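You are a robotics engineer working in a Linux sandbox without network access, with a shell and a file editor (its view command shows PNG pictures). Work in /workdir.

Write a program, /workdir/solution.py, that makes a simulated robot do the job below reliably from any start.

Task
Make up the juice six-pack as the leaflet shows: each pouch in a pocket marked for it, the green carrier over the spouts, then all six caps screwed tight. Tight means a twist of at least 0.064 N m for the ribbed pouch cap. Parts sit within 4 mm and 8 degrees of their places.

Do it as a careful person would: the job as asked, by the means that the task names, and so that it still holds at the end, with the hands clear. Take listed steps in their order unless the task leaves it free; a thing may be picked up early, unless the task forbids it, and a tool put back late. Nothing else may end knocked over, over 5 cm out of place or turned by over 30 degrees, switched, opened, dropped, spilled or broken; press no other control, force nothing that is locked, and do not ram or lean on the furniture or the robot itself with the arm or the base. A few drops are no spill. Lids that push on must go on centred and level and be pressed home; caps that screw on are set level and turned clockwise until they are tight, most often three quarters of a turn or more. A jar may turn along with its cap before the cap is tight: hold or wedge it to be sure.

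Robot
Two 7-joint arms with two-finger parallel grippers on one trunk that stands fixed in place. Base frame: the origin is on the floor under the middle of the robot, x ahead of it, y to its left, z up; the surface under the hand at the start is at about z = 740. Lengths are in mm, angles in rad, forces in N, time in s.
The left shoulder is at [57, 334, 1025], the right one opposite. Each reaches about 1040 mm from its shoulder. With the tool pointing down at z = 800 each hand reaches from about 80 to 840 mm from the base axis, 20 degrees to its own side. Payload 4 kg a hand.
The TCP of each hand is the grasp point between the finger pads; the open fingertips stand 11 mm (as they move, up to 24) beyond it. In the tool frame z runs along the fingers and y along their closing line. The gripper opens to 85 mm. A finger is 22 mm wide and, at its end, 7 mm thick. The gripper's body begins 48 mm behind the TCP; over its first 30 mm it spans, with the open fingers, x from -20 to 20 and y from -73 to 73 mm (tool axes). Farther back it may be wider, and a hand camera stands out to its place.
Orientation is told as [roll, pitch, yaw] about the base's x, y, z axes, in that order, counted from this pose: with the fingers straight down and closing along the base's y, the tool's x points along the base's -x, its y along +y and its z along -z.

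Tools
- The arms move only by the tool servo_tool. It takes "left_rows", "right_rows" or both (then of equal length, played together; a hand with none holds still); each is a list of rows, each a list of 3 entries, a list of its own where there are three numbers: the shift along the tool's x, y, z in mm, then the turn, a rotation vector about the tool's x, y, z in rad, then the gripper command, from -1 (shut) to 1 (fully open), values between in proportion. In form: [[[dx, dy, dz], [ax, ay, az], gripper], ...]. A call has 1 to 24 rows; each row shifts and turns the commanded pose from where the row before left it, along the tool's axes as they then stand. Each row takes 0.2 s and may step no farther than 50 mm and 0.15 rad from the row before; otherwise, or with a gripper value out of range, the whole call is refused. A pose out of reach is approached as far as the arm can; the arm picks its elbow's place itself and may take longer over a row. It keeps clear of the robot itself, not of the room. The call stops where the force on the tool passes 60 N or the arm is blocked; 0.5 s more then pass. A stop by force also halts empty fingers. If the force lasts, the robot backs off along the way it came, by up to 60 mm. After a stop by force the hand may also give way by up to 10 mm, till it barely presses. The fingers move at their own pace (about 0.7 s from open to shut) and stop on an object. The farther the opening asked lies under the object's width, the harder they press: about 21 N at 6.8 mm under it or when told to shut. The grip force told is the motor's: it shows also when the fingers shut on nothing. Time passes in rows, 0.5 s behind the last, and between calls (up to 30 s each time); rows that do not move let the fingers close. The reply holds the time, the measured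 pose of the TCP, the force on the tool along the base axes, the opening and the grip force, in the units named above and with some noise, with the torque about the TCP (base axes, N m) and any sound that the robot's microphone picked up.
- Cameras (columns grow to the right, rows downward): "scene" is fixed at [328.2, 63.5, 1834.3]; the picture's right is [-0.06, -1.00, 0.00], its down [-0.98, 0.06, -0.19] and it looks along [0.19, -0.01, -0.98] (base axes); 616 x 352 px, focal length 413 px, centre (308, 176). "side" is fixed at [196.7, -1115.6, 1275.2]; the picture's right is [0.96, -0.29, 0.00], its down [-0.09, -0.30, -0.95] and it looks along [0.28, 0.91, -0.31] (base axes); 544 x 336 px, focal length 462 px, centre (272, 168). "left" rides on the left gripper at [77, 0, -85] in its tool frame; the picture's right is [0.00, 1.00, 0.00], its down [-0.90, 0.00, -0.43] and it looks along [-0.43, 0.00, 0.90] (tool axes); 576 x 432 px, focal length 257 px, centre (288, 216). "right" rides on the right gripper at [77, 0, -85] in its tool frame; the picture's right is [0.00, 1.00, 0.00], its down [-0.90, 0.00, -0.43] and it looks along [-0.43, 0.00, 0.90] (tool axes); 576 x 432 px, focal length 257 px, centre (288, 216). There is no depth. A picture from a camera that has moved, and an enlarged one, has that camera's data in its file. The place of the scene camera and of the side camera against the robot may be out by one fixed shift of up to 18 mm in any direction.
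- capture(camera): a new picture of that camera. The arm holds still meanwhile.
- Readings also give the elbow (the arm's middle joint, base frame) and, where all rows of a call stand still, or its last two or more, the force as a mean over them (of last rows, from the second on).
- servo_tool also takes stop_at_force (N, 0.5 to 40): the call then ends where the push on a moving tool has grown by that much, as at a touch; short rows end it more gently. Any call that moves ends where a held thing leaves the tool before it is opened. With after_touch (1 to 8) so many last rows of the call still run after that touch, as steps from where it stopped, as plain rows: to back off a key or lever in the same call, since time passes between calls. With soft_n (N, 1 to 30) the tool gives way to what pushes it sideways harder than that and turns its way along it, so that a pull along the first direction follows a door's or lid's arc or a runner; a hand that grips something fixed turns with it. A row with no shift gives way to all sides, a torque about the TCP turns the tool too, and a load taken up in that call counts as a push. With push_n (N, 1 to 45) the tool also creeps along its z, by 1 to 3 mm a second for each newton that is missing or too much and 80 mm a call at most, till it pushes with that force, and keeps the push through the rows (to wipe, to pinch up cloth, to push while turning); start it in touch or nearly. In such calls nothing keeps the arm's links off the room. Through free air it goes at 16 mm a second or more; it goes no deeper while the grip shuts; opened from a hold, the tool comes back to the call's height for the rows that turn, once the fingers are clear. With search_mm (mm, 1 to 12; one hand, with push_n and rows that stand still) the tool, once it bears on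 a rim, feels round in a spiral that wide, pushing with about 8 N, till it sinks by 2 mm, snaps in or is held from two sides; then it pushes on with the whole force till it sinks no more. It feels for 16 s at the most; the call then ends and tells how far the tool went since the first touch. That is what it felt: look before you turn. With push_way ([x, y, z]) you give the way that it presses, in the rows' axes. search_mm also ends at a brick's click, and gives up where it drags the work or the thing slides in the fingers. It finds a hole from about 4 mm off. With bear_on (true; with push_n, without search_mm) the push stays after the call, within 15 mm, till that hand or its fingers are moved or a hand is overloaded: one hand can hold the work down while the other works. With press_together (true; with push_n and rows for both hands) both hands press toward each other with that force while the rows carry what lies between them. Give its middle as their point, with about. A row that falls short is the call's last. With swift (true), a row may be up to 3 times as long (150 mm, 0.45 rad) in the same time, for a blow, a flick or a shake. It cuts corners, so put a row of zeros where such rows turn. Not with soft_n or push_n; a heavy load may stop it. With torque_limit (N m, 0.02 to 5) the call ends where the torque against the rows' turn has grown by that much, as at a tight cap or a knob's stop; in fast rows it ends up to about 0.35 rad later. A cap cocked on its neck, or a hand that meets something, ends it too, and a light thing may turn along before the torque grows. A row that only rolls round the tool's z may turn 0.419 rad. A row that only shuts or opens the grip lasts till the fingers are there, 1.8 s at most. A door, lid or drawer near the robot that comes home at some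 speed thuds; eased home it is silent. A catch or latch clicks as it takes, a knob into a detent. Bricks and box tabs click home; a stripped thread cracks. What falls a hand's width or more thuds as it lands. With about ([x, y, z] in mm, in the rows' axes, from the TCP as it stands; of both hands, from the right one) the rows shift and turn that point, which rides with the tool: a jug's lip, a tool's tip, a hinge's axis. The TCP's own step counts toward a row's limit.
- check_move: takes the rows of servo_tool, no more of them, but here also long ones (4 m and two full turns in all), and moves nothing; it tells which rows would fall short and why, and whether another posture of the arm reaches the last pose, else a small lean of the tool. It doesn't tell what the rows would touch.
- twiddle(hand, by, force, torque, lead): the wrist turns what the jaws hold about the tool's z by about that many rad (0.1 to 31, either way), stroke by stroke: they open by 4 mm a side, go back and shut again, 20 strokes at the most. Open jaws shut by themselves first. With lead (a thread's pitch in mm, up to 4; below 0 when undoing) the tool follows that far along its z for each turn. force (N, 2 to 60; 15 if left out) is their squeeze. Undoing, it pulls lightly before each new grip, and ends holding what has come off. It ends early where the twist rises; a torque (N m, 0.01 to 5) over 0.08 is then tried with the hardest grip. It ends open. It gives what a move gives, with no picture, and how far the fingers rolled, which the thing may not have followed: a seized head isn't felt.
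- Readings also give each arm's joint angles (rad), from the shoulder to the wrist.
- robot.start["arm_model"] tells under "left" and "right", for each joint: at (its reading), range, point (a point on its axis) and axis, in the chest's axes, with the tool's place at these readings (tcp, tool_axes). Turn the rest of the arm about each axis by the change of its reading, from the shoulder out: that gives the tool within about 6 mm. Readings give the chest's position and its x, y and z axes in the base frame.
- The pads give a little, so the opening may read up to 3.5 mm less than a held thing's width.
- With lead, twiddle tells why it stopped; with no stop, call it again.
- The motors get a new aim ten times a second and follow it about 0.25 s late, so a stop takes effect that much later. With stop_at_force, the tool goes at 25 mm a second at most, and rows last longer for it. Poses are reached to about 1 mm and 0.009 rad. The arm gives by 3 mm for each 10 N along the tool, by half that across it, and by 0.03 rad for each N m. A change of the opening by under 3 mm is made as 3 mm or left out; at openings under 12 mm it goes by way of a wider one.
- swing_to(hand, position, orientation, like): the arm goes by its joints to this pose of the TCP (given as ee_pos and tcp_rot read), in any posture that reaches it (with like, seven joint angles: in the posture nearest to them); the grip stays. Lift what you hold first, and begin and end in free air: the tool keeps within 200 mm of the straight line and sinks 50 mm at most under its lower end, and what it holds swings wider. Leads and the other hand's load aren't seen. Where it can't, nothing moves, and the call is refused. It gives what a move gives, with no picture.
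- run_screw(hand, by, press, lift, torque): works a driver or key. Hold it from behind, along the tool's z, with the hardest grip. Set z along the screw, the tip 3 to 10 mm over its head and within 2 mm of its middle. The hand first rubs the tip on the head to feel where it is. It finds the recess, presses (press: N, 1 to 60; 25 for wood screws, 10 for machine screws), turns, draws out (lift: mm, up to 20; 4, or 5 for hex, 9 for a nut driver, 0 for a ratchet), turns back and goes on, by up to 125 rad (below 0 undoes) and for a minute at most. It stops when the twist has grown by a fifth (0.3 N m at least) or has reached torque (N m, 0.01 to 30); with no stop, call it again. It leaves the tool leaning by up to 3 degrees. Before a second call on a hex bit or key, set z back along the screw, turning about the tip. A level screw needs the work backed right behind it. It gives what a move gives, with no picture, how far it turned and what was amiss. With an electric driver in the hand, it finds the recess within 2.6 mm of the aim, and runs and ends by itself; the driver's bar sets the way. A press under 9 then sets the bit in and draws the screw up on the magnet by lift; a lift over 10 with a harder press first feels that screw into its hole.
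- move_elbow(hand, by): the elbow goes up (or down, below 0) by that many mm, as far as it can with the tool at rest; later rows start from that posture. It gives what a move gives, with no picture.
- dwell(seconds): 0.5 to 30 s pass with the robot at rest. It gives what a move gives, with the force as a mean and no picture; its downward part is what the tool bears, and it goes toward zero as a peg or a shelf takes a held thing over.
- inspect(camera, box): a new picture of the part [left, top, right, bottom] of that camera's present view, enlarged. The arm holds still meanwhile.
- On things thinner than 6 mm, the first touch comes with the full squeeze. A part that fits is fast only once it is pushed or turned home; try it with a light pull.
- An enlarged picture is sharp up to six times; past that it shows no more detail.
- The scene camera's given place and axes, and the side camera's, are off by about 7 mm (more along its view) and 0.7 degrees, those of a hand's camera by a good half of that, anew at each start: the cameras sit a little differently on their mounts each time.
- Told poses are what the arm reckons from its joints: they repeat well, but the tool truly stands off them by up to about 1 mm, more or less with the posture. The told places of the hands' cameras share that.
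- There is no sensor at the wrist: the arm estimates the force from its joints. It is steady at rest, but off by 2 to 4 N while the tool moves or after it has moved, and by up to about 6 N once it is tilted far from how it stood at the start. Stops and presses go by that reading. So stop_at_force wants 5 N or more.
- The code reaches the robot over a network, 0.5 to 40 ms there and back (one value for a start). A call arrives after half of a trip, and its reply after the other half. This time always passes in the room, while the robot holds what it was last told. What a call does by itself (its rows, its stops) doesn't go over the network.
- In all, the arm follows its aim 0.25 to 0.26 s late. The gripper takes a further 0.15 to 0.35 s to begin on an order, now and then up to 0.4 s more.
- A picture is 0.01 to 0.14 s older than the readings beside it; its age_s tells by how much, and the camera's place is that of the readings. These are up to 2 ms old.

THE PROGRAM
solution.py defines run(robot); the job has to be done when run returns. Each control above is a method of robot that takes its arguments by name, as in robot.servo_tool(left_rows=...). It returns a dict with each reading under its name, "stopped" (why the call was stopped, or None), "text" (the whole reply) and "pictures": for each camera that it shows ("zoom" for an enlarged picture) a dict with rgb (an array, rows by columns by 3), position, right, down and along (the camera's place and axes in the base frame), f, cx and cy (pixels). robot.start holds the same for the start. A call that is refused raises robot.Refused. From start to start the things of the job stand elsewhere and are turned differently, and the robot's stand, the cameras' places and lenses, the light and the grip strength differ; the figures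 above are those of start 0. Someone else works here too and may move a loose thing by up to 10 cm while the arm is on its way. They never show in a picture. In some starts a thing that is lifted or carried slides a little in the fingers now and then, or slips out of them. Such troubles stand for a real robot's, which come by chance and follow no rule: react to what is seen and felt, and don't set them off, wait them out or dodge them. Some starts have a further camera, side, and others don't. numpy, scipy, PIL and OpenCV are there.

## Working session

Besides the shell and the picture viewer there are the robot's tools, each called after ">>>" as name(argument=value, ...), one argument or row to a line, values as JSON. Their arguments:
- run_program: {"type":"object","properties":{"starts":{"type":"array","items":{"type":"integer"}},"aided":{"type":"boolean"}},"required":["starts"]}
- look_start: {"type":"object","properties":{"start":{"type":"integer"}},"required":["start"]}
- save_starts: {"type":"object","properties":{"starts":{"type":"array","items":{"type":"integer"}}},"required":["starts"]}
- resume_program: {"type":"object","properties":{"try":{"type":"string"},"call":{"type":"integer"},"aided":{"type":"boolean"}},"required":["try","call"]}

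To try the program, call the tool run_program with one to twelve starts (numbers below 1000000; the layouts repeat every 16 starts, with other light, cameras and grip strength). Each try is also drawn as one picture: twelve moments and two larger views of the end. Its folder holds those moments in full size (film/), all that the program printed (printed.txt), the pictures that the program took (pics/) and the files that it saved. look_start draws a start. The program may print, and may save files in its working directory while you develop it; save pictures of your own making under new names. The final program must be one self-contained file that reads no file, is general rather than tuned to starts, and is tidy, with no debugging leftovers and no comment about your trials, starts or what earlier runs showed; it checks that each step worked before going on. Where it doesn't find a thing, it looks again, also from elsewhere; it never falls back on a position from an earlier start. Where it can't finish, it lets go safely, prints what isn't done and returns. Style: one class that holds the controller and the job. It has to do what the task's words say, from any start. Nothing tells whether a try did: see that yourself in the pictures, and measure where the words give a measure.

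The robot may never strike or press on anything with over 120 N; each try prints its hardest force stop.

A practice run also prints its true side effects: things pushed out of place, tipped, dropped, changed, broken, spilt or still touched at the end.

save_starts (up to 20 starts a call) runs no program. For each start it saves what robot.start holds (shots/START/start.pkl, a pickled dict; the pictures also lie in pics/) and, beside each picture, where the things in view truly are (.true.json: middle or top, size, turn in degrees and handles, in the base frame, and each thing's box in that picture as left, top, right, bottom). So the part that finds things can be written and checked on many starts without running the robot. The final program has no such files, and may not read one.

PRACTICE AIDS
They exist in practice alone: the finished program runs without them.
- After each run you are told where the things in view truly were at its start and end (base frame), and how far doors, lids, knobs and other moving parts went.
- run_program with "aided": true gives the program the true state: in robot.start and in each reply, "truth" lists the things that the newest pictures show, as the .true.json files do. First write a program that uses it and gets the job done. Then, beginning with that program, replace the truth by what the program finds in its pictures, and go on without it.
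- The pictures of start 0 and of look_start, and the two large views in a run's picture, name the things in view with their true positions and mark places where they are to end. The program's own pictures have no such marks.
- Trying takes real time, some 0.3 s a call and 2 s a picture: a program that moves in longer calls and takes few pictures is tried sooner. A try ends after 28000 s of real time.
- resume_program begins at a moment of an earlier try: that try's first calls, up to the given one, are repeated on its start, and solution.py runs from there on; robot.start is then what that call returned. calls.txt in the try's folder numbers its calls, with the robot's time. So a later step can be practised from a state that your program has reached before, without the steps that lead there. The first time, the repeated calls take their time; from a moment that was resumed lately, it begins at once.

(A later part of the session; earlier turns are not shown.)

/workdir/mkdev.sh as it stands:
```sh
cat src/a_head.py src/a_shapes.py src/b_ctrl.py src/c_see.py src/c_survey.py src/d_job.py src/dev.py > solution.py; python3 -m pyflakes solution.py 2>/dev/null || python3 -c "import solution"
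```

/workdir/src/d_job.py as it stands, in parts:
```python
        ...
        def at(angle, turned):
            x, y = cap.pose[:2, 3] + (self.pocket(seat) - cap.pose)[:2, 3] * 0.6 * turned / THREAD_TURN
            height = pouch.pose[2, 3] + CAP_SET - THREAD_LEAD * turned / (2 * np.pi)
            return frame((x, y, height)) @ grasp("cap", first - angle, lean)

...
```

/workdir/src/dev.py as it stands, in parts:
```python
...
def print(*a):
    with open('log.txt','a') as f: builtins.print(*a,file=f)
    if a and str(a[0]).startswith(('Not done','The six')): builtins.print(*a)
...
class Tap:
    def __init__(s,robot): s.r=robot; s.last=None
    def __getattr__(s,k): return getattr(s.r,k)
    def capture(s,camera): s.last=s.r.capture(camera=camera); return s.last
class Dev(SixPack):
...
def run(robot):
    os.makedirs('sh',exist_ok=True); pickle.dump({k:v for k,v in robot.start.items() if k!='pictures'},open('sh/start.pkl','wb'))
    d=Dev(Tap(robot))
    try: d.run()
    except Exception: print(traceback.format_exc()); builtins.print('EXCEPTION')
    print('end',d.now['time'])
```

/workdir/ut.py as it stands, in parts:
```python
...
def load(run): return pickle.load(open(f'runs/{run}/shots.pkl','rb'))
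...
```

View /tmp/s49b.png

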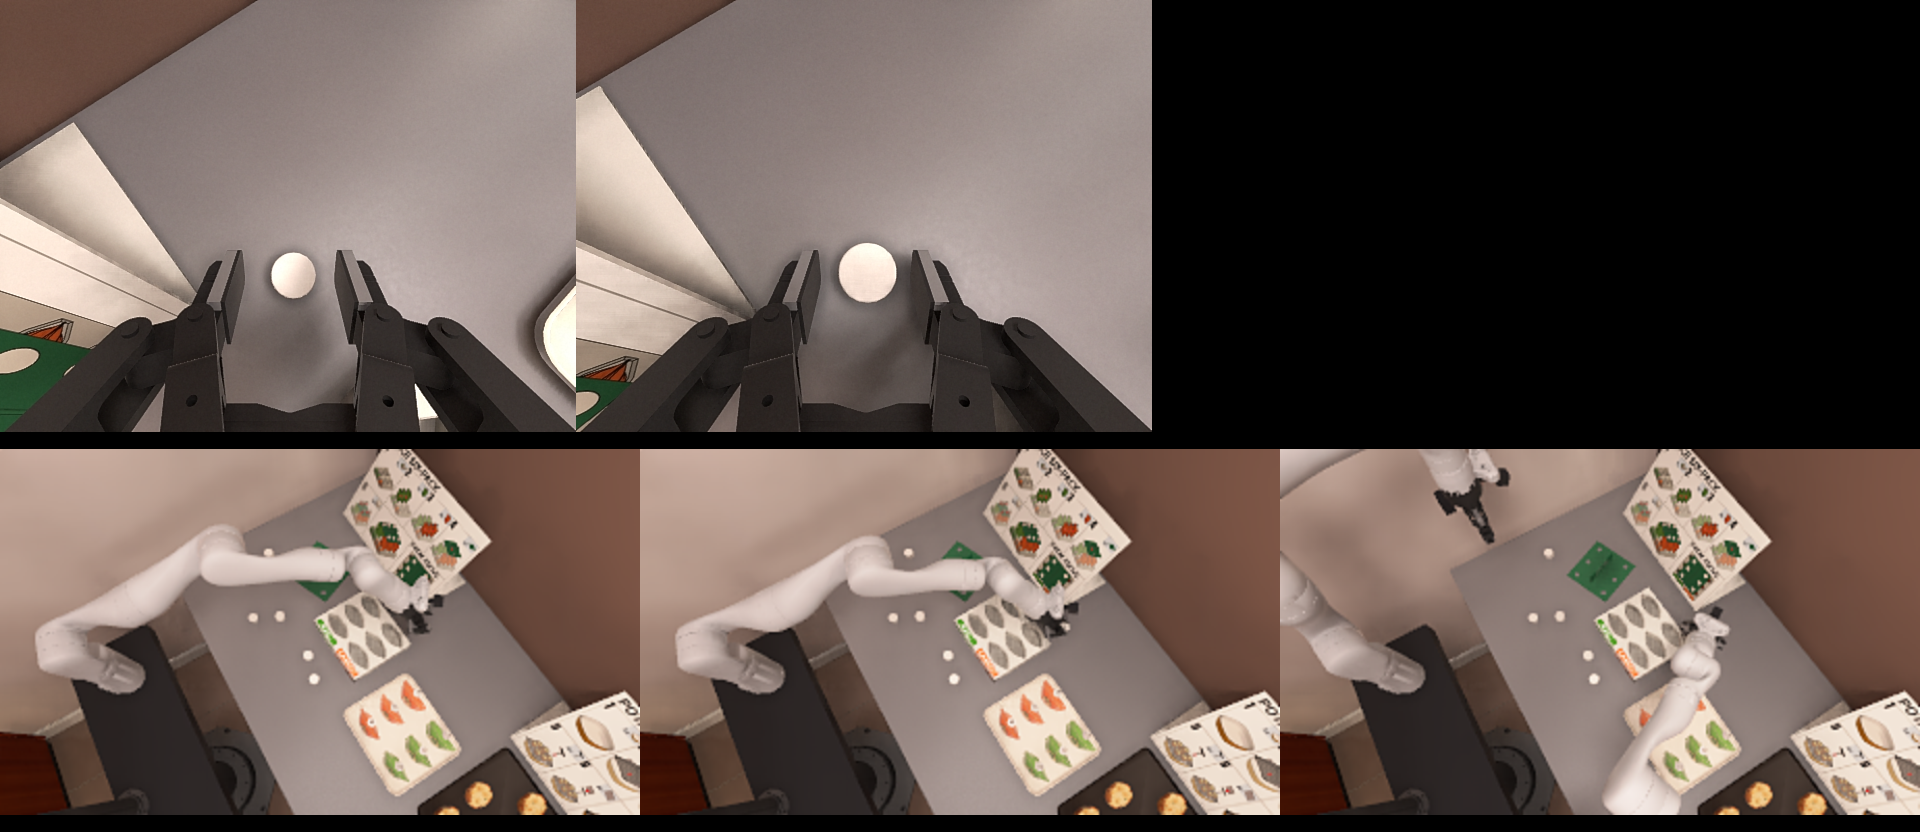

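```bash
cd /workdir && cp solution.py validated_022.py && cat > solution.py <<'EOF'
def run(robot):
    print(robot.start["text"])
    print(robot.move_elbow(hand="left", by=40)["text"])
EOF
```

```text
(no output)
```

>>> resume_program(
  try="022_start49",
  call=25,
)

```text
start 49: the program ran to its end; ended at 67 s after 1 calls; force stops 0; side effects: sp cap6 is still touched; picture: runs/023_start49/film.png
truly, at the start (base frame, mm): pouch jig middle [705.0, 91.0, 762.0], turned -88.0 degrees; uncapped kale pouch middle [580.0, -258.0, 806.0], turned -86.0 degrees; uncapped kale pouch middle [650.0, -258.0, 806.0], turned -91.0 degrees; uncapped kale pouch middle [720.0, -257.0, 806.0], turned -88.0 degrees; uncapped carrot pouch middle [579.0, -138.0, 806.0], turned -92.0 degrees; uncapped carrot pouch middle [649.0, -138.0, 806.0], turned -87.0 degrees; uncapped carrot pouch middle [719.0, -137.0, 806.0], turned -89.0 degrees; pouch carrier middle [718.0, 343.0, 761.0], turned -68.0 degrees; ribbed pouch cap middle [519.0, 48.0, 749.0], turned -34.0 degrees; ribbed pouch cap middle [528.0, 269.0, 749.0], turned 160.0 degrees; ribbed pouch cap middle [455.0, 304.0, 749.0], turned -175.0 degrees; ribbed pouch cap middle [601.0, 480.0, 749.0], turned 129.0 degrees; ribbed pouch cap middle [539.0, 117.0, 749.0], turned 147.0 degrees; ribbed pouch cap middle [880.0, 14.0, 749.0], turned -174.0 degrees; pouch tray middle [649.0, -198.0, 748.0], turned -89.0 degrees; cheese potato middle [623.0, -426.0, 764.0], turned 1.0 degrees
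truly, at the end (base frame, mm): pouch jig middle [705.0, 91.0, 762.0], turned -88.0 degrees; uncapped kale pouch middle [580.0, -258.0, 806.0], turned -86.0 degrees; uncapped kale pouch middle [650.0, -258.0, 806.0], turned -91.0 degrees; uncapped kale pouch middle [720.0, -257.0, 806.0], turned -88.0 degrees; uncapped carrot pouch middle [579.0, -138.0, 806.0], turned -92.0 degrees; uncapped carrot pouch middle [649.0, -138.0, 806.0], turned -87.0 degrees; uncapped carrot pouch middle [719.0, -137.0, 806.0], turned -89.0 degrees; pouch carrier middle [718.0, 343.0, 761.0], turned -68.0 degrees; ribbed pouch cap middle [519.0, 48.0, 749.0], turned -34.0 degrees; ribbed pouch cap middle [528.0, 269.0, 749.0], turned 160.0 degrees; ribbed pouch cap middle [455.0, 304.0, 749.0], turned -175.0 degrees; ribbed pouch cap middle [601.0, 480.0, 749.0], turned 129.0 degrees; ribbed pouch cap middle [539.0, 117.0, 749.0], turned 147.0 degrees; ribbed pouch cap middle [409.0, 169.0, 928.0], turned 149.0 degrees; cheese potato middle [625.0, -594.0, 764.0], turned -177.0 degrees; cheese potato middle [625.0, -508.0, 764.0], turned 176.0 degrees
time: 65.0
left_ee_pos: [405.7, 179.0, 947.5]
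left_tcp_rot: [-0.007, 0.695, 1.784]
left_force: [0.8, 1.5, -1.4]
left_moment: [-0.28, 0.13, 0.03]
left_opening: 27.5
left_finger_force: 26.3
left_joint angles: [-1.044, 0.627, -1.288, 2.182, -0.112, 0.51, 1.344]
left_elbow: [173.1, 544.0, 1368.9]
right_ee_pos: [420.2, -560.0, 1085.6]
right_tcp_rot: [0.005, 0.0, 3.14]
right_force: [0.1, -0.1, 1.2]
right_moment: [-0.18, -0.14, 0.1]
right_opening: 85.1
right_finger_force: 0.1
right_joint angles: [-0.581, 0.274, -0.019, 1.407, 0.01, 1.457, 0.56]
right_elbow: [152.0, -397.1, 1430.0]
left joints allow a turn about the tool's z of: [3.142, -5.236]
the left upper arm leant on something, up to 22 N
chest position: [0.1, -0.2, 1024.7]
chest axes: [[1.0, 0.0, -0.0002], [0.0, 1.0, 0.0004], [0.0002, -0.0004, 1.0]]
stops so far: 1
stopped in row 19 (left hand): the arm was blocked (upper arm on something outside); the commanded pose is now the measured one
time: 66.8
left_ee_pos: [406.6, 179.4, 947.5]
left_tcp_rot: [-0.003, 0.698, 1.785]
left_force: [0.3, 1.5, -0.9]
left_moment: [-0.22, 0.18, 0.01]
left_opening: 27.5
left_finger_force: 25.6
left_joint angles: [-0.909, 0.456, -1.002, 2.182, -0.546, 0.595, 1.785]
left_elbow: [164.0, 476.9, 1405.0]
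right_ee_pos: [419.8, -559.9, 1086.0]
right_tcp_rot: [0.007, 0.0, 3.14]
right_force: [-0.3, -0.4, 1.0]
right_moment: [-0.05, -0.19, 0.08]
right_opening: 85.1
right_finger_force: 0.2
right_joint angles: [-0.581, 0.274, -0.019, 1.407, 0.01, 1.457, 0.56]
right_elbow: [152.0, -397.1, 1430.0]
the left upper arm leant on something, up to 8 N
chest position: [-0.1, 0.1, 1024.7]
chest axes: [[1.0, 0.0, 0.0], [0.0, 1.0, 0.0], [0.0, 0.0, 1.0]]
stops so far: 1
```

```bash
cd /workdir && cp validated_022.py solution.py && cmp solution.py runs/022_start40/solution.py && echo restored
```

```text
restored
```

```bash
cd /workdir && grep -l "leant" runs/*/log.txt runs/*/printed.txt 2>/dev/null | head; echo ---; grep -H -E "tuck|blocked" runs/0{15,16,17,18,19,20,21}*/log.txt 2>/dev/null | cut -c1-190 | head -40; echo ---; for d in runs/019* runs/020*; do echo -n "$(basename $d | cut -d_ -f2):$(grep -m1 '^survey' $d/log.txt | awk '{print $5}') "; done; echo; echo; grep -c move_elbow runs/022*/calls.txt
```

```text
runs/023_start49/printed.txt
---
runs/016_start13/log.txt:  tuck [242.0, 398.0, 1397.8] [242.0, 398.0, 1397.8] 490
runs/016_start13/log.txt:  tuck [240.8, 397.0, 1399.0] [240.9, 397.1, 1398.2] 490
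runs/020_start33/log.txt:  tuck [266.0, 517.0, 1340.0] [267.9, 434.1, 1375.9] 602
runs/021_start0/log.txt:  !play right 83.4 stopped in row 9 (left hand): the arm was blocked (hand on the other arm); the commanded pose is now the measured one [472.8, 87.1, 960.8] [581.0, 
runs/021_start0/log.txt:  !play right 86.6 stopped in row 7 (left hand): the arm was blocked (hand on the other arm); the commanded pose is now the measured one [454.5, -6.2, 1007.0] [445.5,
runs/021_start0/log.txt:  !play right 91.5 stopped in row 7 (left hand): the arm was blocked (hand on the other arm); the commanded pose is now the measured one [566.0, 18.8, 1009.4] [721.9,
runs/021_start0/log.txt:  !play right 98.1 stopped in row 10 (left hand): the arm was blocked; the commanded pose is now the measured one [481.3, -62.4, 1032.3] [406.1, -173.1, 1075.0] [-5.8
runs/021_start5/log.txt:  !play right 107.4 stopped in row 1 (right hand): the arm was blocked (hand on the other arm); the commanded pose is now the measured one [509.2, 319.5, 923.7] [510.
---
start16:602 start17:602 start18:498 start19:602 start20:598 start21:550 start22:502 start23:550 start25:498 start26:550 start27:550 start28:598 start24:650 start29:498 start30:602 start31:602 start32:598 start33:602 start34:498 start35:598 start36:602 start37:550 start38:498 start39:550 

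runs/022_start40/calls.txt:0
runs/022_start41/calls.txt:0
runs/022_start42/calls.txt:0
runs/022_start43/calls.txt:0
runs/022_start44/calls.txt:0
runs/022_start45/calls.txt:0
runs/022_start46/calls.txt:0
runs/022_start47/calls.txt:0
runs/022_start48/calls.txt:0
runs/022_start49/calls.txt:1
runs/022_start50/calls.txt:0
runs/022_start51/calls.txt:0
```

```bash
cd /workdir && python3 - <<'EOF'
import pickle,glob,numpy as np
np.set_printoptions(precision=3,suppress=True,linewidth=160)
f=sorted(glob.glob('runs/020*/sh/start.pkl'))[0]
s=pickle.load(open(f,'rb'))
print(f,[k for k in s])
for k,v in s['arm_model']['left'].items(): print(k,np.array(v))
EOF
cat plans.py | head -60; cat ev.py | head -60
```

```text
runs/020_start24/sh/start.pkl ['stopped', 'text', 'time', 'left_ee_pos', 'left_tcp_rot', 'left_force', 'left_moment', 'left_opening', 'left_finger_force', 'left_joint angles', 'left_elbow', 'right_ee_pos', 'right_tcp_rot', 'right_force', 'right_moment', 'right_opening', 'right_finger_force', 'right_joint angles', 'right_elbow', 'chest position', 'chest axes', 'truth', 'arm_model']
at [-0.713  0.712 -1.187  1.444  0.659  1.423  2.66 ]
range [[-3.054  3.054]
 [-2.199  2.199]
 [-3.054  3.054]
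 [ 0.035  2.531]
 [-3.054  3.054]
 [-2.042  2.042]
 [-3.054  3.054]]
point [[  60.   330.  -128.4]
 [  56.5  334.1    0. ]
 [ 156.3  428.7  159.3]
 [ 258.5  513.9  322.4]
 [ 439.4  413.6  295.8]
 [ 532.2  364.9  280.2]
 [ 532.2  364.8  112.8]]
axis [[ 0.     0.    -1.   ]
 [-0.654  0.757  0.   ]
 [ 0.494  0.427  0.757]
 [ 0.287  0.742 -0.606]
 [ 0.877 -0.458 -0.146]
 [ 0.463  0.886  0.   ]
 [ 0.001  0.    -1.   ]]
slides [False False False False False False False]
tcp [532.3 364.8 -29.3]
tool_axes [[-1.    -0.    -0.001]
 [-0.     1.     0.   ]
 [ 0.001  0.    -1.   ]]
from vt import *
for run in sorted(glob.glob('runs/019_*')+glob.glob('runs/020_start2[49]')+glob.glob('runs/020_start3[01]')):
    vs=[s for s in shots(run,'survey')][:6]; S=mk(run); S.interpret([view(S,s) for s in vs]); row=[]
    for c in S.barred_caps():
        sp=S.free_spot() if S.overview else None
        S.overview=[view(S,s) for s in vs]; sp=S.free_spot(); pl=S.plan_cap(c,lambda hand:S.cap_grips(hand,c,sp,S.others(c))); row.append(f"B{pl.hand[0]}{pl.cost:.1f}{sp[:2,3]}"); c.pose=sp
    seats=sorted(range(6),key=lambda s:-S.pocket(s)[0,3])
    for fl in FLAVOURS:
        for seat in seats:
            if S.columns[seat//3]!=fl: continue
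            p=max(S.loose(fl),key=lambda t:t.pose[0,3]); pl=S.plan_carry(p,S.pocket(seat)); p.pose=S.pocket(seat)@pl.turn; p.seat=seat
            row.append(f"{pl.hand[0]}{pl.cost:.1f}")
    pl=S.plan_carry(S.carrier,S.carrier_seat()); row.append(f"C{pl.hand[0]}{pl.cost:.1f}"); S.carrier.pose=S.carrier_seat(); S.carrier.seat=0; S.at_work=pl.hand
    for seat in seats:
        pouch=S.at_seat(seat,*FLAVOURS); ends={h:S.screw_grips(h,pouch,0) for h in SIDES}
        pl,c=min([(S.plan_cap(c,ends.get),c) for c in S.loose('cap')],key=lambda x:x[0].cost); c.seat=seat; c.pose=frame(placed(pouch.pose,(0,0,CAP_HOME))); S.at_work=pl.hand
        ch={h:S.screw_grips(h,pouch,STROKE)[0].min()+(h!=S.at_work) for h in SIDES}; S.at_work=min(ch,key=ch.get)
        row.append(f"{pl.hand[0]}{pl.cost:.1f}/{S.at_work[0]}{ch[S.at_work]:.1f}")
    print(run[14:],S.wall,int(max(S.pocket(s)[1,3] for s in range(6))),' '.join(row))
from vt import *
import sys,re
for run in sorted(glob.glob(f'runs/{sys.argv[1]}_*'),key=lambda r:int(r.split('start')[1])):
    fs=sorted(glob.glob(run+'/sh/[0-9]*.pkl')); s=pickle.load(open(fs[-1],'rb'))
    log=open(run+'/log.txt').read()
    jig=tthings(s,'jig'); line=run[5:]
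    if jig and len(tthings(s,'kale','carrot'))==6:
        J=np.linalg.inv(jig[0]); P=[J@p for p in tthings(s,'kale','carrot')]
        d=[np.linalg.norm(GRID[:,:2]+(0,10)-p[:2,3],axis=1).min() for p in P]; a=[np.degrees(wrapped(2*yaw_of(p))/2) for p in P]
        C=J@tthings(s,'carrier')[0]
        line+=f" pouch d {max(d):.1f} yaw {min(a):.1f} tilt {max(t['tilt'] for t in s['truth'] if 'uncapped' in t['name'])} carrier {np.hypot(C[0,3],C[1,3]-10):.1f}"
    caps=[float(l.split(',')[2].split(']')[0]) for l in log.split('\n') if re.match(r'   insp \d+ cap',l)] or [0]
    pk=[eval(re.search(r'\[[^\]]*\]',l).group()) for l in log.split('\n') if re.match(r'  pack \d+ (15|inf)',l)] or [[0,0]]
    print(line,f"capz {min(caps)}..{max(caps)} packmin {np.min(pk,axis=0)} back {log.count('(pack')} surveys {log.count('survey ')} tw {log.count('  tw ')}")
    for l in log.split('\n'):
        if '!' in l or 'SOUND' in l or 'Trace' in l or 'Not done' in l or (l.startswith('  lower') and float(l.split()[1])>2.5): print('     ',l[:170])
```

```bash
cd /workdir && python3 - <<'EOF'
s=open('src/dev.py').read()
s=s.replace("""    def __init__(s,robot): s.r=robot; s.last=None
    def __getattr__(s,k): return getattr(s.r,k)
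""","""    def __init__(s,robot): s.r=robot; s.last=None; s.calls=[]
    def __getattr__(s,k):
        f=getattr(s.r,k)
        if k not in('servo_tool','swing_to','twiddle','move_elbow'): return f
        def g(**a):
            r=f(**a); s.calls.append((k,a,{n:v for n,v in r.items() if n not in('pictures','truth')}))
            for l in r['text'].split('\\n'):
                if 'leant' in l or 'blocked' in l: print('  !LEANT',k,r['time'],l,r['left_elbow'])
            return r
        return g
""")
s=s.replace("    print('end',d.now['time'])","    print('end',d.now['time']); pickle.dump((d.wall,d.robot.calls),open('sh/calls.pkl','wb'))")
open('src/dev.py','w').write(s)
EOF
sh mkdev.sh && tail -8 solution.py
```

```text
        e=self.now[hand+'_elbow']; super().tuck_elbow(hand)
        if e[1]>self.wall-95: print('  tuck',e,self.now[hand+'_elbow'],self.wall)
def run(robot):
    os.makedirs('sh',exist_ok=True); pickle.dump({k:v for k,v in robot.start.items() if k!='pictures'},open('sh/start.pkl','wb'))
    d=Dev(Tap(robot))
    try: d.run()
    except Exception: print(traceback.format_exc()); builtins.print('EXCEPTION')
    print('end',d.now['time']); pickle.dump((d.wall,d.robot.calls),open('sh/calls.pkl','wb'))
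```

>>> run_program(
  starts=[41,45,50,49,42,43,22,21],
)

```text
start 41: the program ran to its end; ended at 797 s after 381 calls; force stops 0; side effects: none; picture: runs/024_start41/film.png
truly, at the start (base frame, mm): pouch jig middle [632.0, -37.0, 762.0], turned -88.0 degrees; uncapped kale pouch middle [508.0, -380.0, 806.0], turned -87.0 degrees; uncapped kale pouch middle [578.0, -380.0, 806.0], turned -92.0 degrees; uncapped kale pouch middle [648.0, -380.0, 806.0], turned -89.0 degrees; uncapped carrot pouch middle [508.0, -260.0, 806.0], turned -93.0 degrees; uncapped carrot pouch middle [578.0, -260.0, 806.0], turned -88.0 degrees; uncapped carrot pouch middle [648.0, -260.0, 806.0], turned -90.0 degrees; pouch carrier middle [623.0, 269.0, 761.0], turned -85.0 degrees; ribbed pouch cap middle [388.0, 301.0, 749.0], turned -4.0 degrees; ribbed pouch cap middle [351.0, -75.0, 749.0], turned -5.0 degrees; ribbed pouch cap middle [547.0, 137.0, 749.0], turned 81.0 degrees; ribbed pouch cap middle [463.0, 70.0, 749.0], turned -111.0 degrees; ribbed pouch cap middle [403.0, 66.0, 749.0], turned 36.0 degrees; ribbed pouch cap middle [426.0, 200.0, 749.0], turned -33.0 degrees; cheese potato middle [523.0, -526.0, 764.0], turned 1.0 degrees; pouch tray middle [578.0, -320.0, 748.0], turned -90.0 degrees
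truly, at the end (base frame, mm): pouch jig middle [632.0, -37.0, 762.0], turned -88.0 degrees; uncapped kale pouch middle [583.0, 15.0, 816.0], turned -92.0 degrees; uncapped kale pouch middle [641.0, 17.0, 816.0], turned -91.0 degrees; uncapped kale pouch middle [698.0, 19.0, 816.0], turned -92.0 degrees; uncapped carrot pouch middle [585.0, -91.0, 816.0], turned -92.0 degrees; uncapped carrot pouch middle [643.0, -88.0, 816.0], turned -92.0 degrees; uncapped carrot pouch middle [701.0, -87.0, 816.0], turned -92.0 degrees; pouch carrier middle [643.0, -36.0, 881.0], turned -88.0 degrees; ribbed pouch cap middle [583.0, 15.0, 873.0], turned 153.0 degrees; ribbed pouch cap middle [701.0, -87.0, 873.0], turned 152.0 degrees; ribbed pouch cap middle [641.0, 17.0, 873.0], turned -111.0 degrees; ribbed pouch cap middle [643.0, -88.0, 873.0], turned 35.0 degrees; ribbed pouch cap middle [698.0, 19.0, 873.0], turned -176.0 degrees; ribbed pouch cap middle [585.0, -91.0, 873.0], turned 175.0 degrees; cheese potato middle [523.0, -526.0, 764.0], turned 1.0 degrees; cheese potato middle [525.0, -608.0, 764.0], turned 176.0 degrees
The six-pack is made up.

start 45: the program ran to its end; ended at 818 s after 393 calls; force stops 0; side effects: none; picture: runs/024_start45/film.png
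truly, at the start (base frame, mm): pouch jig middle [678.0, -14.0, 762.0], turned -23.0 degrees; uncapped kale pouch middle [625.0, -379.0, 806.0], turned -80.0 degrees; uncapped kale pouch middle [694.0, -370.0, 806.0], turned -85.0 degrees; uncapped kale pouch middle [764.0, -361.0, 806.0], turned -82.0 degrees; uncapped carrot pouch middle [609.0, -260.0, 806.0], turned -86.0 degrees; uncapped carrot pouch middle [679.0, -251.0, 806.0], turned -81.0 degrees; uncapped carrot pouch middle [748.0, -242.0, 806.0], turned -83.0 degrees; pouch carrier middle [737.0, 215.0, 761.0], turned -90.0 degrees; ribbed pouch cap middle [579.0, 352.0, 749.0], turned -127.0 degrees; ribbed pouch cap middle [428.0, 274.0, 749.0], turned 0.0 degrees; ribbed pouch cap middle [494.0, 50.0, 749.0], turned 19.0 degrees; ribbed pouch cap middle [461.0, 209.0, 749.0], turned -3.0 degrees; ribbed pouch cap middle [445.0, 348.0, 749.0], turned -14.0 degrees; ribbed pouch cap middle [470.0, 117.0, 749.0], turned 34.0 degrees; pouch tray middle [687.0, -310.0, 748.0], turned -83.0 degrees; cheese potato middle [573.0, -525.0, 764.0], turned 1.0 degrees
truly, at the end (base frame, mm): pouch jig middle [678.0, -14.0, 762.0], turned -23.0 degrees; uncapped kale pouch middle [611.0, -36.0, 816.0], turned -27.0 degrees; uncapped kale pouch middle [633.0, 17.0, 816.0], turned -27.0 degrees; uncapped kale pouch middle [656.0, 69.0, 816.0], turned -25.0 degrees; uncapped carrot pouch middle [707.0, -79.0, 816.0], turned -26.0 degrees; uncapped carrot pouch middle [730.0, -25.0, 816.0], turned -27.0 degrees; uncapped carrot pouch middle [753.0, 27.0, 816.0], turned -26.0 degrees; pouch carrier middle [681.0, -5.0, 881.0], turned 157.0 degrees; ribbed pouch cap middle [611.0, -36.0, 873.0], turned 16.0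 degrees; ribbed pouch cap middle [633.0, 17.0, 873.0], turned 162.0 degrees; ribbed pouch cap middle [753.0, 27.0, 873.0], turned -142.0 degrees; ribbed pouch cap middle [730.0, -25.0, 873.0], turned 175.0 degrees; ribbed pouch cap middle [707.0, -79.0, 873.0], turned 124.0 degrees; ribbed pouch cap middle [656.0, 69.0, 873.0], turned -169.0 degrees; cheese potato middle [573.0, -525.0, 764.0], turned 1.0 degrees; cheese potato middle [575.0, -608.0, 764.0], turned 176.0 degrees
The six-pack is made up.

start 50: the program ran to its end; ended at 810 s after 395 calls; force stops 0; side effects: none; picture: runs/024_start50/film.png
truly, at the start (base frame, mm): pouch jig middle [621.0, 2.0, 762.0], turned -91.0 degrees; uncapped kale pouch middle [494.0, -363.0, 806.0], turned -85.0 degrees; uncapped kale pouch middle [564.0, -360.0, 806.0], turned -90.0 degrees; uncapped kale pouch middle [634.0, -358.0, 806.0], turned -87.0 degrees; uncapped carrot pouch middle [489.0, -243.0, 806.0], turned -91.0 degrees; uncapped carrot pouch middle [559.0, -240.0, 806.0], turned -86.0 degrees; uncapped carrot pouch middle [629.0, -238.0, 806.0], turned -88.0 degrees; pouch carrier middle [696.0, 228.0, 761.0], turned -88.0 degrees; ribbed pouch cap middle [456.0, -103.0, 749.0], turned -158.0 degrees; ribbed pouch cap middle [762.0, 66.0, 749.0], turned -52.0 degrees; ribbed pouch cap middle [401.0, 6.0, 749.0], turned 176.0 degrees; ribbed pouch cap middle [472.0, 182.0, 749.0], turned 23.0 degrees; ribbed pouch cap middle [479.0, 26.0, 749.0], turned 94.0 degrees; ribbed pouch cap middle [529.0, 181.0, 749.0], turned -168.0 degrees; pouch tray middle [561.0, -300.0, 748.0], turned -88.0 degrees; cheese potato middle [523.0, -525.0, 764.0], turned 1.0 degrees
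truly, at the end (base frame, mm): pouch jig middle [621.0, 2.0, 762.0], turned -91.0 degrees; uncapped kale pouch middle [574.0, 56.0, 816.0], turned -94.0 degrees; uncapped kale pouch middle [631.0, 56.0, 816.0], turned -94.0 degrees; uncapped kale pouch middle [689.0, 54.0, 816.0], turned -93.0 degrees; uncapped carrot pouch middle [572.0, -50.0, 816.0], turned -93.0 degrees; uncapped carrot pouch middle [630.0, -50.0, 816.0], turned -94.0 degrees; uncapped carrot pouch middle [687.0, -51.0, 816.0], turned -94.0 degrees; pouch carrier middle [631.0, 1.0, 881.0], turned -91.0 degrees; ribbed pouch cap middle [631.0, 56.0, 873.0], turned 48.0 degrees; ribbed pouch cap middle [687.0, -51.0, 873.0], turned 93.0 degrees; ribbed pouch cap middle [630.0, -50.0, 873.0], turned 5.0 degrees; ribbed pouch cap middle [689.0, 54.0, 873.0], turned -155.0 degrees; ribbed pouch cap middle [572.0, -50.0, 873.0], turned -96.0 degrees; ribbed pouch cap middle [574.0, 56.0, 873.0], turned -11.0 degrees; cheese potato middle [523.0, -525.0, 764.0], turned 1.0 degrees; cheese potato middle [525.0, -608.0, 764.0], turned 176.0 degrees
The six-pack is made up.

start 49: the program ran to its end; ended at 937 s after 455 calls; force stops 0; side effects: none; picture: runs/024_start49/film.png
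truly, at the start (base frame, mm): pouch jig middle [705.0, 91.0, 762.0], turned -88.0 degrees; uncapped kale pouch middle [580.0, -258.0, 806.0], turned -86.0 degrees; uncapped kale pouch middle [650.0, -258.0, 806.0], turned -91.0 degrees; uncapped kale pouch middle [720.0, -257.0, 806.0], turned -88.0 degrees; uncapped carrot pouch middle [579.0, -138.0, 806.0], turned -92.0 degrees; uncapped carrot pouch middle [649.0, -138.0, 806.0], turned -87.0 degrees; uncapped carrot pouch middle [719.0, -137.0, 806.0], turned -89.0 degrees; pouch carrier middle [718.0, 343.0, 761.0], turned -68.0 degrees; ribbed pouch cap middle [519.0, 48.0, 749.0], turned -34.0 degrees; ribbed pouch cap middle [528.0, 269.0, 749.0], turned 160.0 degrees; ribbed pouch cap middle [455.0, 304.0, 749.0], turned -175.0 degrees; ribbed pouch cap middle [601.0, 480.0, 749.0], turned 129.0 degrees; ribbed pouch cap middle [539.0, 117.0, 749.0], turned 147.0 degrees; ribbed pouch cap middle [880.0, 14.0, 749.0], turned -174.0 degrees; pouch tray middle [649.0, -198.0, 748.0], turned -89.0 degrees; cheese potato middle [623.0, -426.0, 764.0], turned 1.0 degrees
truly, at the end (base frame, mm): pouch jig middle [705.0, 91.0, 762.0], turned -88.0 degrees; uncapped kale pouch middle [656.0, 144.0, 816.0], turned -91.0 degrees; uncapped kale pouch middle [714.0, 145.0, 816.0], turned -92.0 degrees; uncapped kale pouch middle [771.0, 147.0, 816.0], turned -93.0 degrees; uncapped carrot pouch middle [659.0, 37.0, 816.0], turned -92.0 degrees; uncapped carrot pouch middle [717.0, 40.0, 816.0], turned -92.0 degrees; uncapped carrot pouch middle [774.0, 41.0, 816.0], turned -92.0 degrees; pouch carrier middle [716.0, 92.0, 881.0], turned -89.0 degrees; ribbed pouch cap middle [717.0, 40.0, 873.0], turned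 152.0 degrees; ribbed pouch cap middle [714.0, 145.0, 873.0], turned -34.0 degrees; ribbed pouch cap middle [771.0, 147.0, 873.0], turned -10.0 degrees; ribbed pouch cap middle [656.0, 144.0, 873.0], turned -85.0 degrees; ribbed pouch cap middle [774.0, 41.0, 873.0], turned -37.0 degrees; ribbed pouch cap middle [659.0, 37.0, 873.0], turned 43.0 degrees; cheese potato middle [625.0, -594.0, 764.0], turned -177.0 degrees; cheese potato middle [625.0, -508.0, 764.0], turned 176.0 degrees
The six-pack is made up.

start 42: the program ran to its end; ended at 787 s after 373 calls; force stops 0; side effects: none; picture: runs/024_start42/film.png
truly, at the start (base frame, mm): pouch jig middle [636.0, 19.0, 762.0], turned -94.0 degrees; uncapped kale pouch middle [641.0, -306.0, 806.0], turned -85.0 degrees; uncapped kale pouch middle [711.0, -304.0, 806.0], turned -90.0 degrees; uncapped kale pouch middle [781.0, -303.0, 806.0], turned -87.0 degrees; uncapped carrot pouch middle [638.0, -186.0, 806.0], turned -91.0 degrees; uncapped carrot pouch middle [708.0, -184.0, 806.0], turned -86.0 degrees; uncapped carrot pouch middle [778.0, -183.0, 806.0], turned -88.0 degrees; pouch carrier middle [671.0, 308.0, 761.0], turned -104.0 degrees; ribbed pouch cap middle [488.0, 72.0, 749.0], turned 107.0 degrees; ribbed pouch cap middle [434.0, 160.0, 749.0], turned 100.0 degrees; ribbed pouch cap middle [544.0, 319.0, 749.0], turned -95.0 degrees; ribbed pouch cap middle [433.0, -1.0, 749.0], turned -119.0 degrees; ribbed pouch cap middle [373.0, 339.0, 749.0], turned -44.0 degrees; ribbed pouch cap middle [512.0, 200.0, 749.0], turned -164.0 degrees; pouch tray middle [710.0, -244.0, 748.0], turned -88.0 degrees; cheese potato middle [523.0, -475.0, 764.0], turned 1.0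 degrees
truly, at the end (base frame, mm): pouch jig middle [636.0, 19.0, 762.0], turned -94.0 degrees; uncapped kale pouch middle [591.0, 75.0, 816.0], turned -98.0 degrees; uncapped kale pouch middle [649.0, 72.0, 816.0], turned -98.0 degrees; uncapped kale pouch middle [707.0, 70.0, 816.0], turned -96.0 degrees; uncapped carrot pouch middle [584.0, -30.0, 816.0], turned -97.0 degrees; uncapped carrot pouch middle [642.0, -33.0, 816.0], turned -98.0 degrees; uncapped carrot pouch middle [701.0, -37.0, 816.0], turned -97.0 degrees; pouch carrier middle [646.0, 18.0, 881.0], turned -93.0 degrees; ribbed pouch cap middle [584.0, -30.0, 873.0], turned -65.0 degrees; ribbed pouch cap middle [701.0, -37.0, 873.0], turned -93.0 degrees; ribbed pouch cap middle [707.0, 70.0, 873.0], turned 72.0 degrees; ribbed pouch cap middle [642.0, -33.0, 873.0], turned 66.0 degrees; ribbed pouch cap middle [649.0, 72.0, 873.0], turned 112.0 degrees; ribbed pouch cap middle [591.0, 75.0, 873.0], turned -9.0 degrees; cheese potato middle [525.0, -558.0, 764.0], turned 176.0 degrees; cheese potato middle [523.0, -475.0, 764.0], turned 1.0 degrees
The six-pack is made up.

start 43: the program ran to its end; ended at 813 s after 379 calls; force stops 0; side effects: none; picture: runs/024_start43/film.png
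truly, at the start (base frame, mm): pouch jig middle [617.0, 39.0, 762.0], turned -25.0 degrees; uncapped kale pouch middle [643.0, -313.0, 806.0], turned -83.0 degrees; uncapped kale pouch middle [712.0, -308.0, 806.0], turned -88.0 degrees; uncapped kale pouch middle [782.0, -303.0, 806.0], turned -85.0 degrees; uncapped carrot pouch middle [634.0, -194.0, 806.0], turned -89.0 degrees; uncapped carrot pouch middle [704.0, -189.0, 806.0], turned -84.0 degrees; uncapped carrot pouch middle [774.0, -184.0, 806.0], turned -86.0 degrees; pouch carrier middle [673.0, 276.0, 761.0], turned -90.0 degrees; ribbed pouch cap middle [385.0, 1.0, 749.0], turned -168.0 degrees; ribbed pouch cap middle [386.0, 335.0, 749.0], turned 64.0 degrees; ribbed pouch cap middle [551.0, 316.0, 749.0], turned -136.0 degrees; ribbed pouch cap middle [546.0, 404.0, 749.0], turned -164.0 degrees; ribbed pouch cap middle [491.0, 254.0, 749.0], turned -170.0 degrees; ribbed pouch cap middle [428.0, 117.0, 749.0], turned 88.0 degrees; pouch tray middle [708.0, -249.0, 748.0], turned -86.0 degrees; cheese potato middle [523.0, -475.0, 764.0], turned 1.0 degrees
truly, at the end (base frame, mm): pouch jig middle [617.0, 39.0, 762.0], turned -25.0 degrees; uncapped kale pouch middle [549.0, 18.0, 816.0], turned -29.0 degrees; uncapped kale pouch middle [574.0, 71.0, 816.0], turned -29.0 degrees; uncapped kale pouch middle [598.0, 123.0, 816.0], turned -29.0 degrees; uncapped carrot pouch middle [645.0, -27.0, 816.0], turned -29.0 degrees; uncapped carrot pouch middle [668.0, 26.0, 816.0], turned -28.0 degrees; uncapped carrot pouch middle [694.0, 79.0, 816.0], turned -28.0 degrees; pouch carrier middle [621.0, 48.0, 881.0], turned 155.0 degrees; ribbed pouch cap middle [549.0, 18.0, 873.0], turned 29.0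 degrees; ribbed pouch cap middle [598.0, 123.0, 873.0], turned -142.0 degrees; ribbed pouch cap middle [574.0, 71.0, 873.0], turned 10.0 degrees; ribbed pouch cap middle [645.0, -27.0, 873.0], turned -28.0 degrees; ribbed pouch cap middle [694.0, 79.0, 873.0], turned -4.0 degrees; ribbed pouch cap middle [668.0, 26.0, 873.0], turned -94.0 degrees; cheese potato middle [525.0, -558.0, 764.0], turned 176.0 degrees; cheese potato middle [523.0, -475.0, 764.0], turned 1.0 degrees
The six-pack is made up.

start 22: the program ran to its end; ended at 798 s after 377 calls; force stops 0; side effects: none; picture: runs/024_start22/film.png
truly, at the start (base frame, mm): pouch jig middle [651.0, -8.0, 762.0], turned -92.0 degrees; uncapped kale pouch middle [464.0, -354.0, 806.0], turned -83.0 degrees; uncapped kale pouch middle [534.0, -349.0, 806.0], turned -88.0 degrees; uncapped kale pouch middle [604.0, -344.0, 806.0], turned -85.0 degrees; uncapped carrot pouch middle [456.0, -234.0, 806.0], turned -89.0 degrees; uncapped carrot pouch middle [526.0, -229.0, 806.0], turned -84.0 degrees; uncapped carrot pouch middle [596.0, -224.0, 806.0], turned -86.0 degrees; pouch carrier middle [599.0, 253.0, 761.0], turned -85.0 degrees; ribbed pouch cap middle [407.0, -66.0, 749.0], turned -159.0 degrees; ribbed pouch cap middle [478.0, -49.0, 749.0], turned 4.0 degrees; ribbed pouch cap middle [432.0, 375.0, 749.0], turned -39.0 degrees; ribbed pouch cap middle [512.0, 117.0, 749.0], turned -13.0 degrees; ribbed pouch cap middle [463.0, 112.0, 749.0], turned 163.0 degrees; ribbed pouch cap middle [350.0, 99.0, 749.0], turned -2.0 degrees; pouch tray middle [530.0, -289.0, 748.0], turned -86.0 degrees; cheese potato middle [523.0, -526.0, 764.0], turned 1.0 degrees
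truly, at the end (base frame, mm): pouch jig middle [651.0, -8.0, 762.0], turned -92.0 degrees; uncapped kale pouch middle [605.0, 46.0, 816.0], turned -95.0 degrees; uncapped kale pouch middle [663.0, 44.0, 816.0], turned -96.0 degrees; uncapped kale pouch middle [720.0, 42.0, 816.0], turned -95.0 degrees; uncapped carrot pouch middle [601.0, -59.0, 816.0], turned -96.0 degrees; uncapped carrot pouch middle [659.0, -61.0, 816.0], turned -95.0 degrees; uncapped carrot pouch middle [717.0, -64.0, 816.0], turned -95.0 degrees; pouch carrier middle [661.0, -10.0, 881.0], turned -92.0 degrees; ribbed pouch cap middle [717.0, -64.0, 873.0], turned 39.0 degrees; ribbed pouch cap middle [720.0, 42.0, 873.0], turned -161.0 degrees; ribbed pouch cap middle [659.0, -61.0, 873.0], turned 96.0 degrees; ribbed pouch cap middle [601.0, -59.0, 873.0], turned 175.0 degrees; ribbed pouch cap middle [605.0, 46.0, 873.0], turned -40.0 degrees; ribbed pouch cap middle [663.0, 44.0, 873.0], turned -171.0 degrees; cheese potato middle [523.0, -526.0, 764.0], turned 1.0 degrees; cheese potato middle [525.0, -608.0, 764.0], turned 176.0 degrees
The six-pack is made up.

start 21: the program ran to its end; ended at 781 s after 376 calls; force stops 0; side effects: none; picture: runs/024_start21/film.png
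truly, at the start (base frame, mm): pouch jig middle [636.0, 48.0, 762.0], turned -79.0 degrees; uncapped kale pouch middle [607.0, -299.0, 806.0], turned -87.0 degrees; uncapped kale pouch middle [677.0, -299.0, 806.0], turned -92.0 degrees; uncapped kale pouch middle [747.0, -300.0, 806.0], turned -89.0 degrees; uncapped carrot pouch middle [607.0, -179.0, 806.0], turned -93.0 degrees; uncapped carrot pouch middle [677.0, -179.0, 806.0], turned -88.0 degrees; uncapped carrot pouch middle [747.0, -180.0, 806.0], turned -90.0 degrees; pouch carrier middle [745.0, 332.0, 761.0], turned -95.0 degrees; ribbed pouch cap middle [516.0, 332.0, 749.0], turned -174.0 degrees; ribbed pouch cap middle [463.0, 1.0, 749.0], turned -10.0 degrees; ribbed pouch cap middle [566.0, 303.0, 749.0], turned -4.0 degrees; ribbed pouch cap middle [443.0, 70.0, 749.0], turned 45.0 degrees; ribbed pouch cap middle [614.0, 399.0, 749.0], turned 106.0 degrees; ribbed pouch cap middle [433.0, 229.0, 749.0], turned 170.0 degrees; cheese potato middle [575.0, -644.0, 764.0], turned -177.0 degrees; cheese potato middle [575.0, -558.0, 764.0], turned 176.0 degrees
truly, at the end (base frame, mm): pouch jig middle [636.0, 48.0, 762.0], turned -79.0 degrees; uncapped kale pouch middle [579.0, 91.0, 816.0], turned -82.0 degrees; uncapped kale pouch middle [636.0, 102.0, 816.0], turned -83.0 degrees; uncapped kale pouch middle [693.0, 113.0, 816.0], turned -82.0 degrees; uncapped carrot pouch middle [600.0, -13.0, 816.0], turned -82.0 degrees; uncapped carrot pouch middle [656.0, -2.0, 816.0], turned -81.0 degrees; uncapped carrot pouch middle [713.0, 9.0, 816.0], turned -82.0 degrees; pouch carrier middle [647.0, 51.0, 881.0], turned -79.0 degrees; ribbed pouch cap middle [656.0, -2.0, 873.0], turned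 -25.0 degrees; ribbed pouch cap middle [693.0, 113.0, 873.0], turned -174.0 degrees; ribbed pouch cap middle [713.0, 9.0, 873.0], turned 164.0 degrees; ribbed pouch cap middle [579.0, 91.0, 873.0], turned -135.0 degrees; ribbed pouch cap middle [636.0, 102.0, 873.0], turned -105.0 degrees; ribbed pouch cap middle [600.0, -13.0, 873.0], turned -23.0 degrees; cheese potato middle [575.0, -558.0, 764.0], turned 176.0 degrees; cheese potato middle [573.0, -476.0, 764.0], turned 1.0 degrees
The six-pack is made up.
```

```bash
cd /workdir && cp validated_022.py solution.py; grep -H -E "LEANT|!|tuck" runs/024*/log.txt | cut -c1-210; cat > elb.py <<'EOF'
import pickle,glob,sys,numpy as np
for run in sorted(glob.glob(f'runs/{sys.argv[1]}_*'),key=lambda r:int(r.split('start')[1])):
    wall,calls=pickle.load(open(run+'/sh/calls.pkl','rb'))
    y=np.array([c[2]['left_elbow'][1] for c in calls]); i=y[2:].argmax()+2
    zl=min(c[2]['left_elbow'][2] for c in calls); zr=min(c[2]['right_elbow'][2] for c in calls)
    ry=[c[2]['right_elbow'][1] for c in calls]
    lean=sum('leant' in c[2]['text'] for c in calls)
    print(run[5:],'wall',wall,'first',y[0],'least gap %.0f'%(wall-y[i]),'t',calls[i][2]['time'],'gap<110:',int((wall-y<110).sum()),'left y min %.0f'%y.min(),'z min',zl,zr,'right y %.0f..%.0f'%(min(ry),max(ry)),'leant',lean,'elbow moves',sum(c[0]=='move_elbow' for c in calls))
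EOF
python3 elb.py 024
```

```text
runs/024_start21/log.txt:  !play left 218.2 None [643.9, 49.1, 930.0] [644.1, 48.7, 935.9] [-0.8, 0.7, 2.2] 32.1
runs/024_start49/log.txt:  !LEANT servo_tool 64.7 the left upper arm leant on something, up to 23 N [178.1, 543.1, 1368.0]
runs/024_start49/log.txt:  !LEANT servo_tool 64.7 stopped in row 19 (left hand): the arm was blocked (upper arm on something outside); the commanded pose is now the measured one [178.1, 543.1, 1368.0]
runs/024_start49/log.txt:  !play left 64.7 stopped in row 19 (left hand): the arm was blocked (upper arm on something outside); the commanded pose is now the measured one [411.1, 179.5, 948.3] [378.2, 190.1, 94
runs/024_start49/log.txt:  tuck [178.1, 543.1, 1368.0] [167.8, 477.8, 1404.1] 602
runs/024_start49/log.txt:  !PUT 66.4 27.5 [411.3, 179.2, 948.4]
runs/024_start49/log.txt:  !play left 79.6 None [871.6, 21.5, 803.3] [873.3, 21.2, 809.5] [0.7, 0.1, -1.9] 46.0
runs/024_start49/log.txt:  !LOC 92 cap [0.53, 0.16] [0.0, 0.0] 
runs/024_start49/log.txt:  !TAKE cap left [600.8, 480.0] cost 0.0 lean 0 46.0 0.0
024_start21 wall 550 first 349.0 least gap 140 t 514.2 gap<110: 0 left y min 170 z min 1215.1 1271.1 right y -424..-155 leant 0 elbow moves 0
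024_start22 wall 502 first 345.8 least gap 108 t 518.8 gap<110: 3 left y min 106 z min 1220.9 1275.1 right y -437..-183 leant 0 elbow moves 0
024_start41 wall 498 first 342.9 least gap 142 t 38.1 gap<110: 0 left y min 143 z min 1251.0 1208.9 right y -432..-50 leant 0 elbow moves 0
024_start42 wall 550 first 346.2 least gap 183 t 35.3 gap<110: 0 left y min 122 z min 1225.8 1271.9 right y -417..-162 leant 0 elbow moves 0
024_start43 wall 550 first 343.1 least gap 162 t 446.8 gap<110: 0 left y min 148 z min 1228.0 1260.0 right y -432..-163 leant 0 elbow moves 0
024_start45 wall 498 first 345.1 least gap 71 t 429.7 gap<110: 6 left y min 114 z min 1220.0 1219.9 right y -414..-143 leant 0 elbow moves 0
024_start49 wall 602 first 343.0 least gap 59 t 64.7 gap<110: 1 left y min 142 z min 1136.9 1140.1 right y -495..-112 leant 1 elbow moves 1
024_start50 wall 498 first 347.1 least gap 134 t 34.9 gap<110: 0 left y min 129 z min 1198.9 1280.9 right y -434..-164 leant 0 elbow moves 0
```

```bash
cd /workdir && cat > ik.py <<'EOF'
import pickle,glob,sys,numpy as np,cv2
from scipy.spatial.transform import Rotation as R
np.set_printoptions(precision=2,suppress=True,linewidth=170)
def frame(p=(0,0,0),t=(0,0,0)):
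    P=np.eye(4);P[:3,:3]=cv2.Rodrigues(np.array(t,float))[0];P[:3,3]=p;return P
def tool(r,h='left'):
    P=frame(r[h+'_ee_pos']);P[:3,:3]=R.from_euler('xyz',r[h+'_tcp_rot']).as_matrix()@np.diag([-1,1,-1]);return P
class Arm:
    def __init__(s,st,h='left'):
        m=st['arm_model'][h]; s.at=np.array(m['at']); s.p=np.array(m['point'])+st['chest position']; s.a=np.array(m['axis']); s.a/=np.linalg.norm(s.a,axis=1)[:,None]
        s.T=frame(np.array(m['tcp'])+st['chest position']); s.T[:3,:3]=np.array(m['tool_axes']).T; s.rng=np.array(m['range'])
    def fk(s,q):
        P=np.eye(4);pts=[];ax=[]
        for i in range(7):
            pts.append(P[:3,:3]@s.p[i]+P[:3,3]);ax.append(P[:3,:3]@s.a[i])
            P=P@frame(s.p[i])@frame(t=s.a[i]*(q[i]-s.at[i]))@frame(-s.p[i])
        return P@s.T,np.array(pts),np.array(ax)
    def follow(s,q,rows,W=np.ones(7),null=None):
        q=np.array(q,float);T=s.fk(q)[0];ys=[]
        for sh,tu,_ in rows:
            T=T@frame(sh,tu)
            for _ in range(3):
                P,pts,ax=s.fk(q);J=np.vstack([np.cross(ax,P[:3,3]-pts).T/1000,ax.T])
                e=np.r_[(T[:3,3]-P[:3,3])/1000,R.from_matrix(T[:3,:3]@P[:3,:3].T).as_rotvec()]
                JW=J*W;q=q+W*(J.T@np.linalg.solve(JW@J.T+1e-6*np.eye(6),e))
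            ys.append(s.fk(q)[1][3])
        return q,np.array(ys)
def swivel(arm,q):
    _,pts,_=arm.fk(q);S,E,Wr=pts[[1,3,5]];u=(Wr-S)/np.linalg.norm(Wr-S);up=np.array([0,0,1.])-u[2]*u;up/=np.linalg.norm(up);lf=np.cross(up,u)
    return np.degrees(np.arctan2((E-S)@lf,(E-S)@up))
if __name__=='__main__':
  errs=[]
  for run in sorted(glob.glob(f'runs/{sys.argv[1]}_*')):
    st=pickle.load(open(run+'/sh/start.pkl','rb'));arm=Arm(st);wall,calls=pickle.load(open(run+'/sh/calls.pkl','rb'))
    for a,b in zip(calls,calls[1:]):
        if b[0]=='servo_tool' and 'left_rows' in b[1] and not b[2]['stopped']:
            q0=a[2]['left_joint angles'];q1=b[2]['left_joint angles'];q,ys=arm.follow(q0,b[1]['left_rows'])
            e=b[2]['left_elbow'][1]-ys[-1,1];errs.append((e,swivel(arm,q0),swivel(arm,q),swivel(arm,q1),len(b[1]['left_rows']),wall-b[2]['left_elbow'][1],wall-ys[:,1].max()))
            if wall-max(b[2]['left_elbow'][1],ys[:,1].max())<115: print(run[14:],b[2]['time'],np.array(errs[-1]),np.array(q1),b[2]['left_ee_pos'])
  errs=np.array(errs);print(len(errs),np.percentile(errs[:,0],[0,1,5,25,50,75,95,99,100]))
  pickle.dump(errs,open('/tmp/errs.pkl','wb'))
EOF
python3 ik.py 024
```

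```text
22 518.8 [ -0.16   3.72   4.17   4.21  10.   108.1  107.94] [-0.25  0.59 -0.1   2.27 -0.03  0.12  0.38] [428.6, 375.0, 768.3]
22 519.7 [  0.48   4.21   4.18   4.2    1.   108.1  108.58] [-0.25  0.59 -0.1   2.27 -0.03  0.12  0.38] [428.8, 375.0, 768.7]
22 521.0 [  0.08   4.2    4.2    4.2    1.   108.1  108.18] [-0.25  0.59 -0.1   2.27 -0.03  0.12  0.38] [428.9, 375.1, 768.8]
22 522.3 [  0.26   4.2    3.74   3.78   4.   116.9  109.57] [-0.26  0.48 -0.11  2.24 -0.04  0.26  0.37] [428.9, 375.1, 808.2]
45 426.4 [ 1.99  6.08  7.79  8.14 20.   97.1  99.09] [-0.35  0.49 -0.27  2.38 -0.39 -0.05  0.69] [439.3, 348.0, 808.3]
45 427.1 [ 0.03  8.14  8.1   8.05  1.   97.   97.03] [-0.34  0.48 -0.27  2.38 -0.39 -0.05  0.69] [439.7, 347.6, 808.7]
45 429.7 [-0.4   8.05 11.89 11.84 10.   71.2  70.8 ] [-0.38  0.63 -0.32  2.41 -0.36 -0.22  0.68] [438.8, 347.3, 769.2]
45 430.5 [ 0.2  11.84 11.81 11.94  1.   71.2  71.4 ] [-0.38  0.63 -0.32  2.41 -0.35 -0.23  0.68] [439.5, 348.0, 769.6]
45 431.8 [-0.34 11.94 11.94 11.94  1.   71.2  70.86] [-0.38  0.63 -0.32  2.41 -0.35 -0.23  0.68] [439.3, 347.9, 769.6]
45 433.1 [-0.44 11.94  8.22  8.22  4.   97.   74.59] [-0.35  0.48 -0.27  2.39 -0.37 -0.06  0.68] [438.5, 347.5, 809.1]
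45 434.8 [  1.93   8.22  -0.06   0.21   6.   157.   103.95] [-0.14  0.09 -0.01  2.18 -0.2   0.55  0.47] [439.0, 348.1, 949.2]
1507 [-6.21 -2.87 -1.95 -0.56 -0.06  0.41  1.92  3.74  5.11]
```

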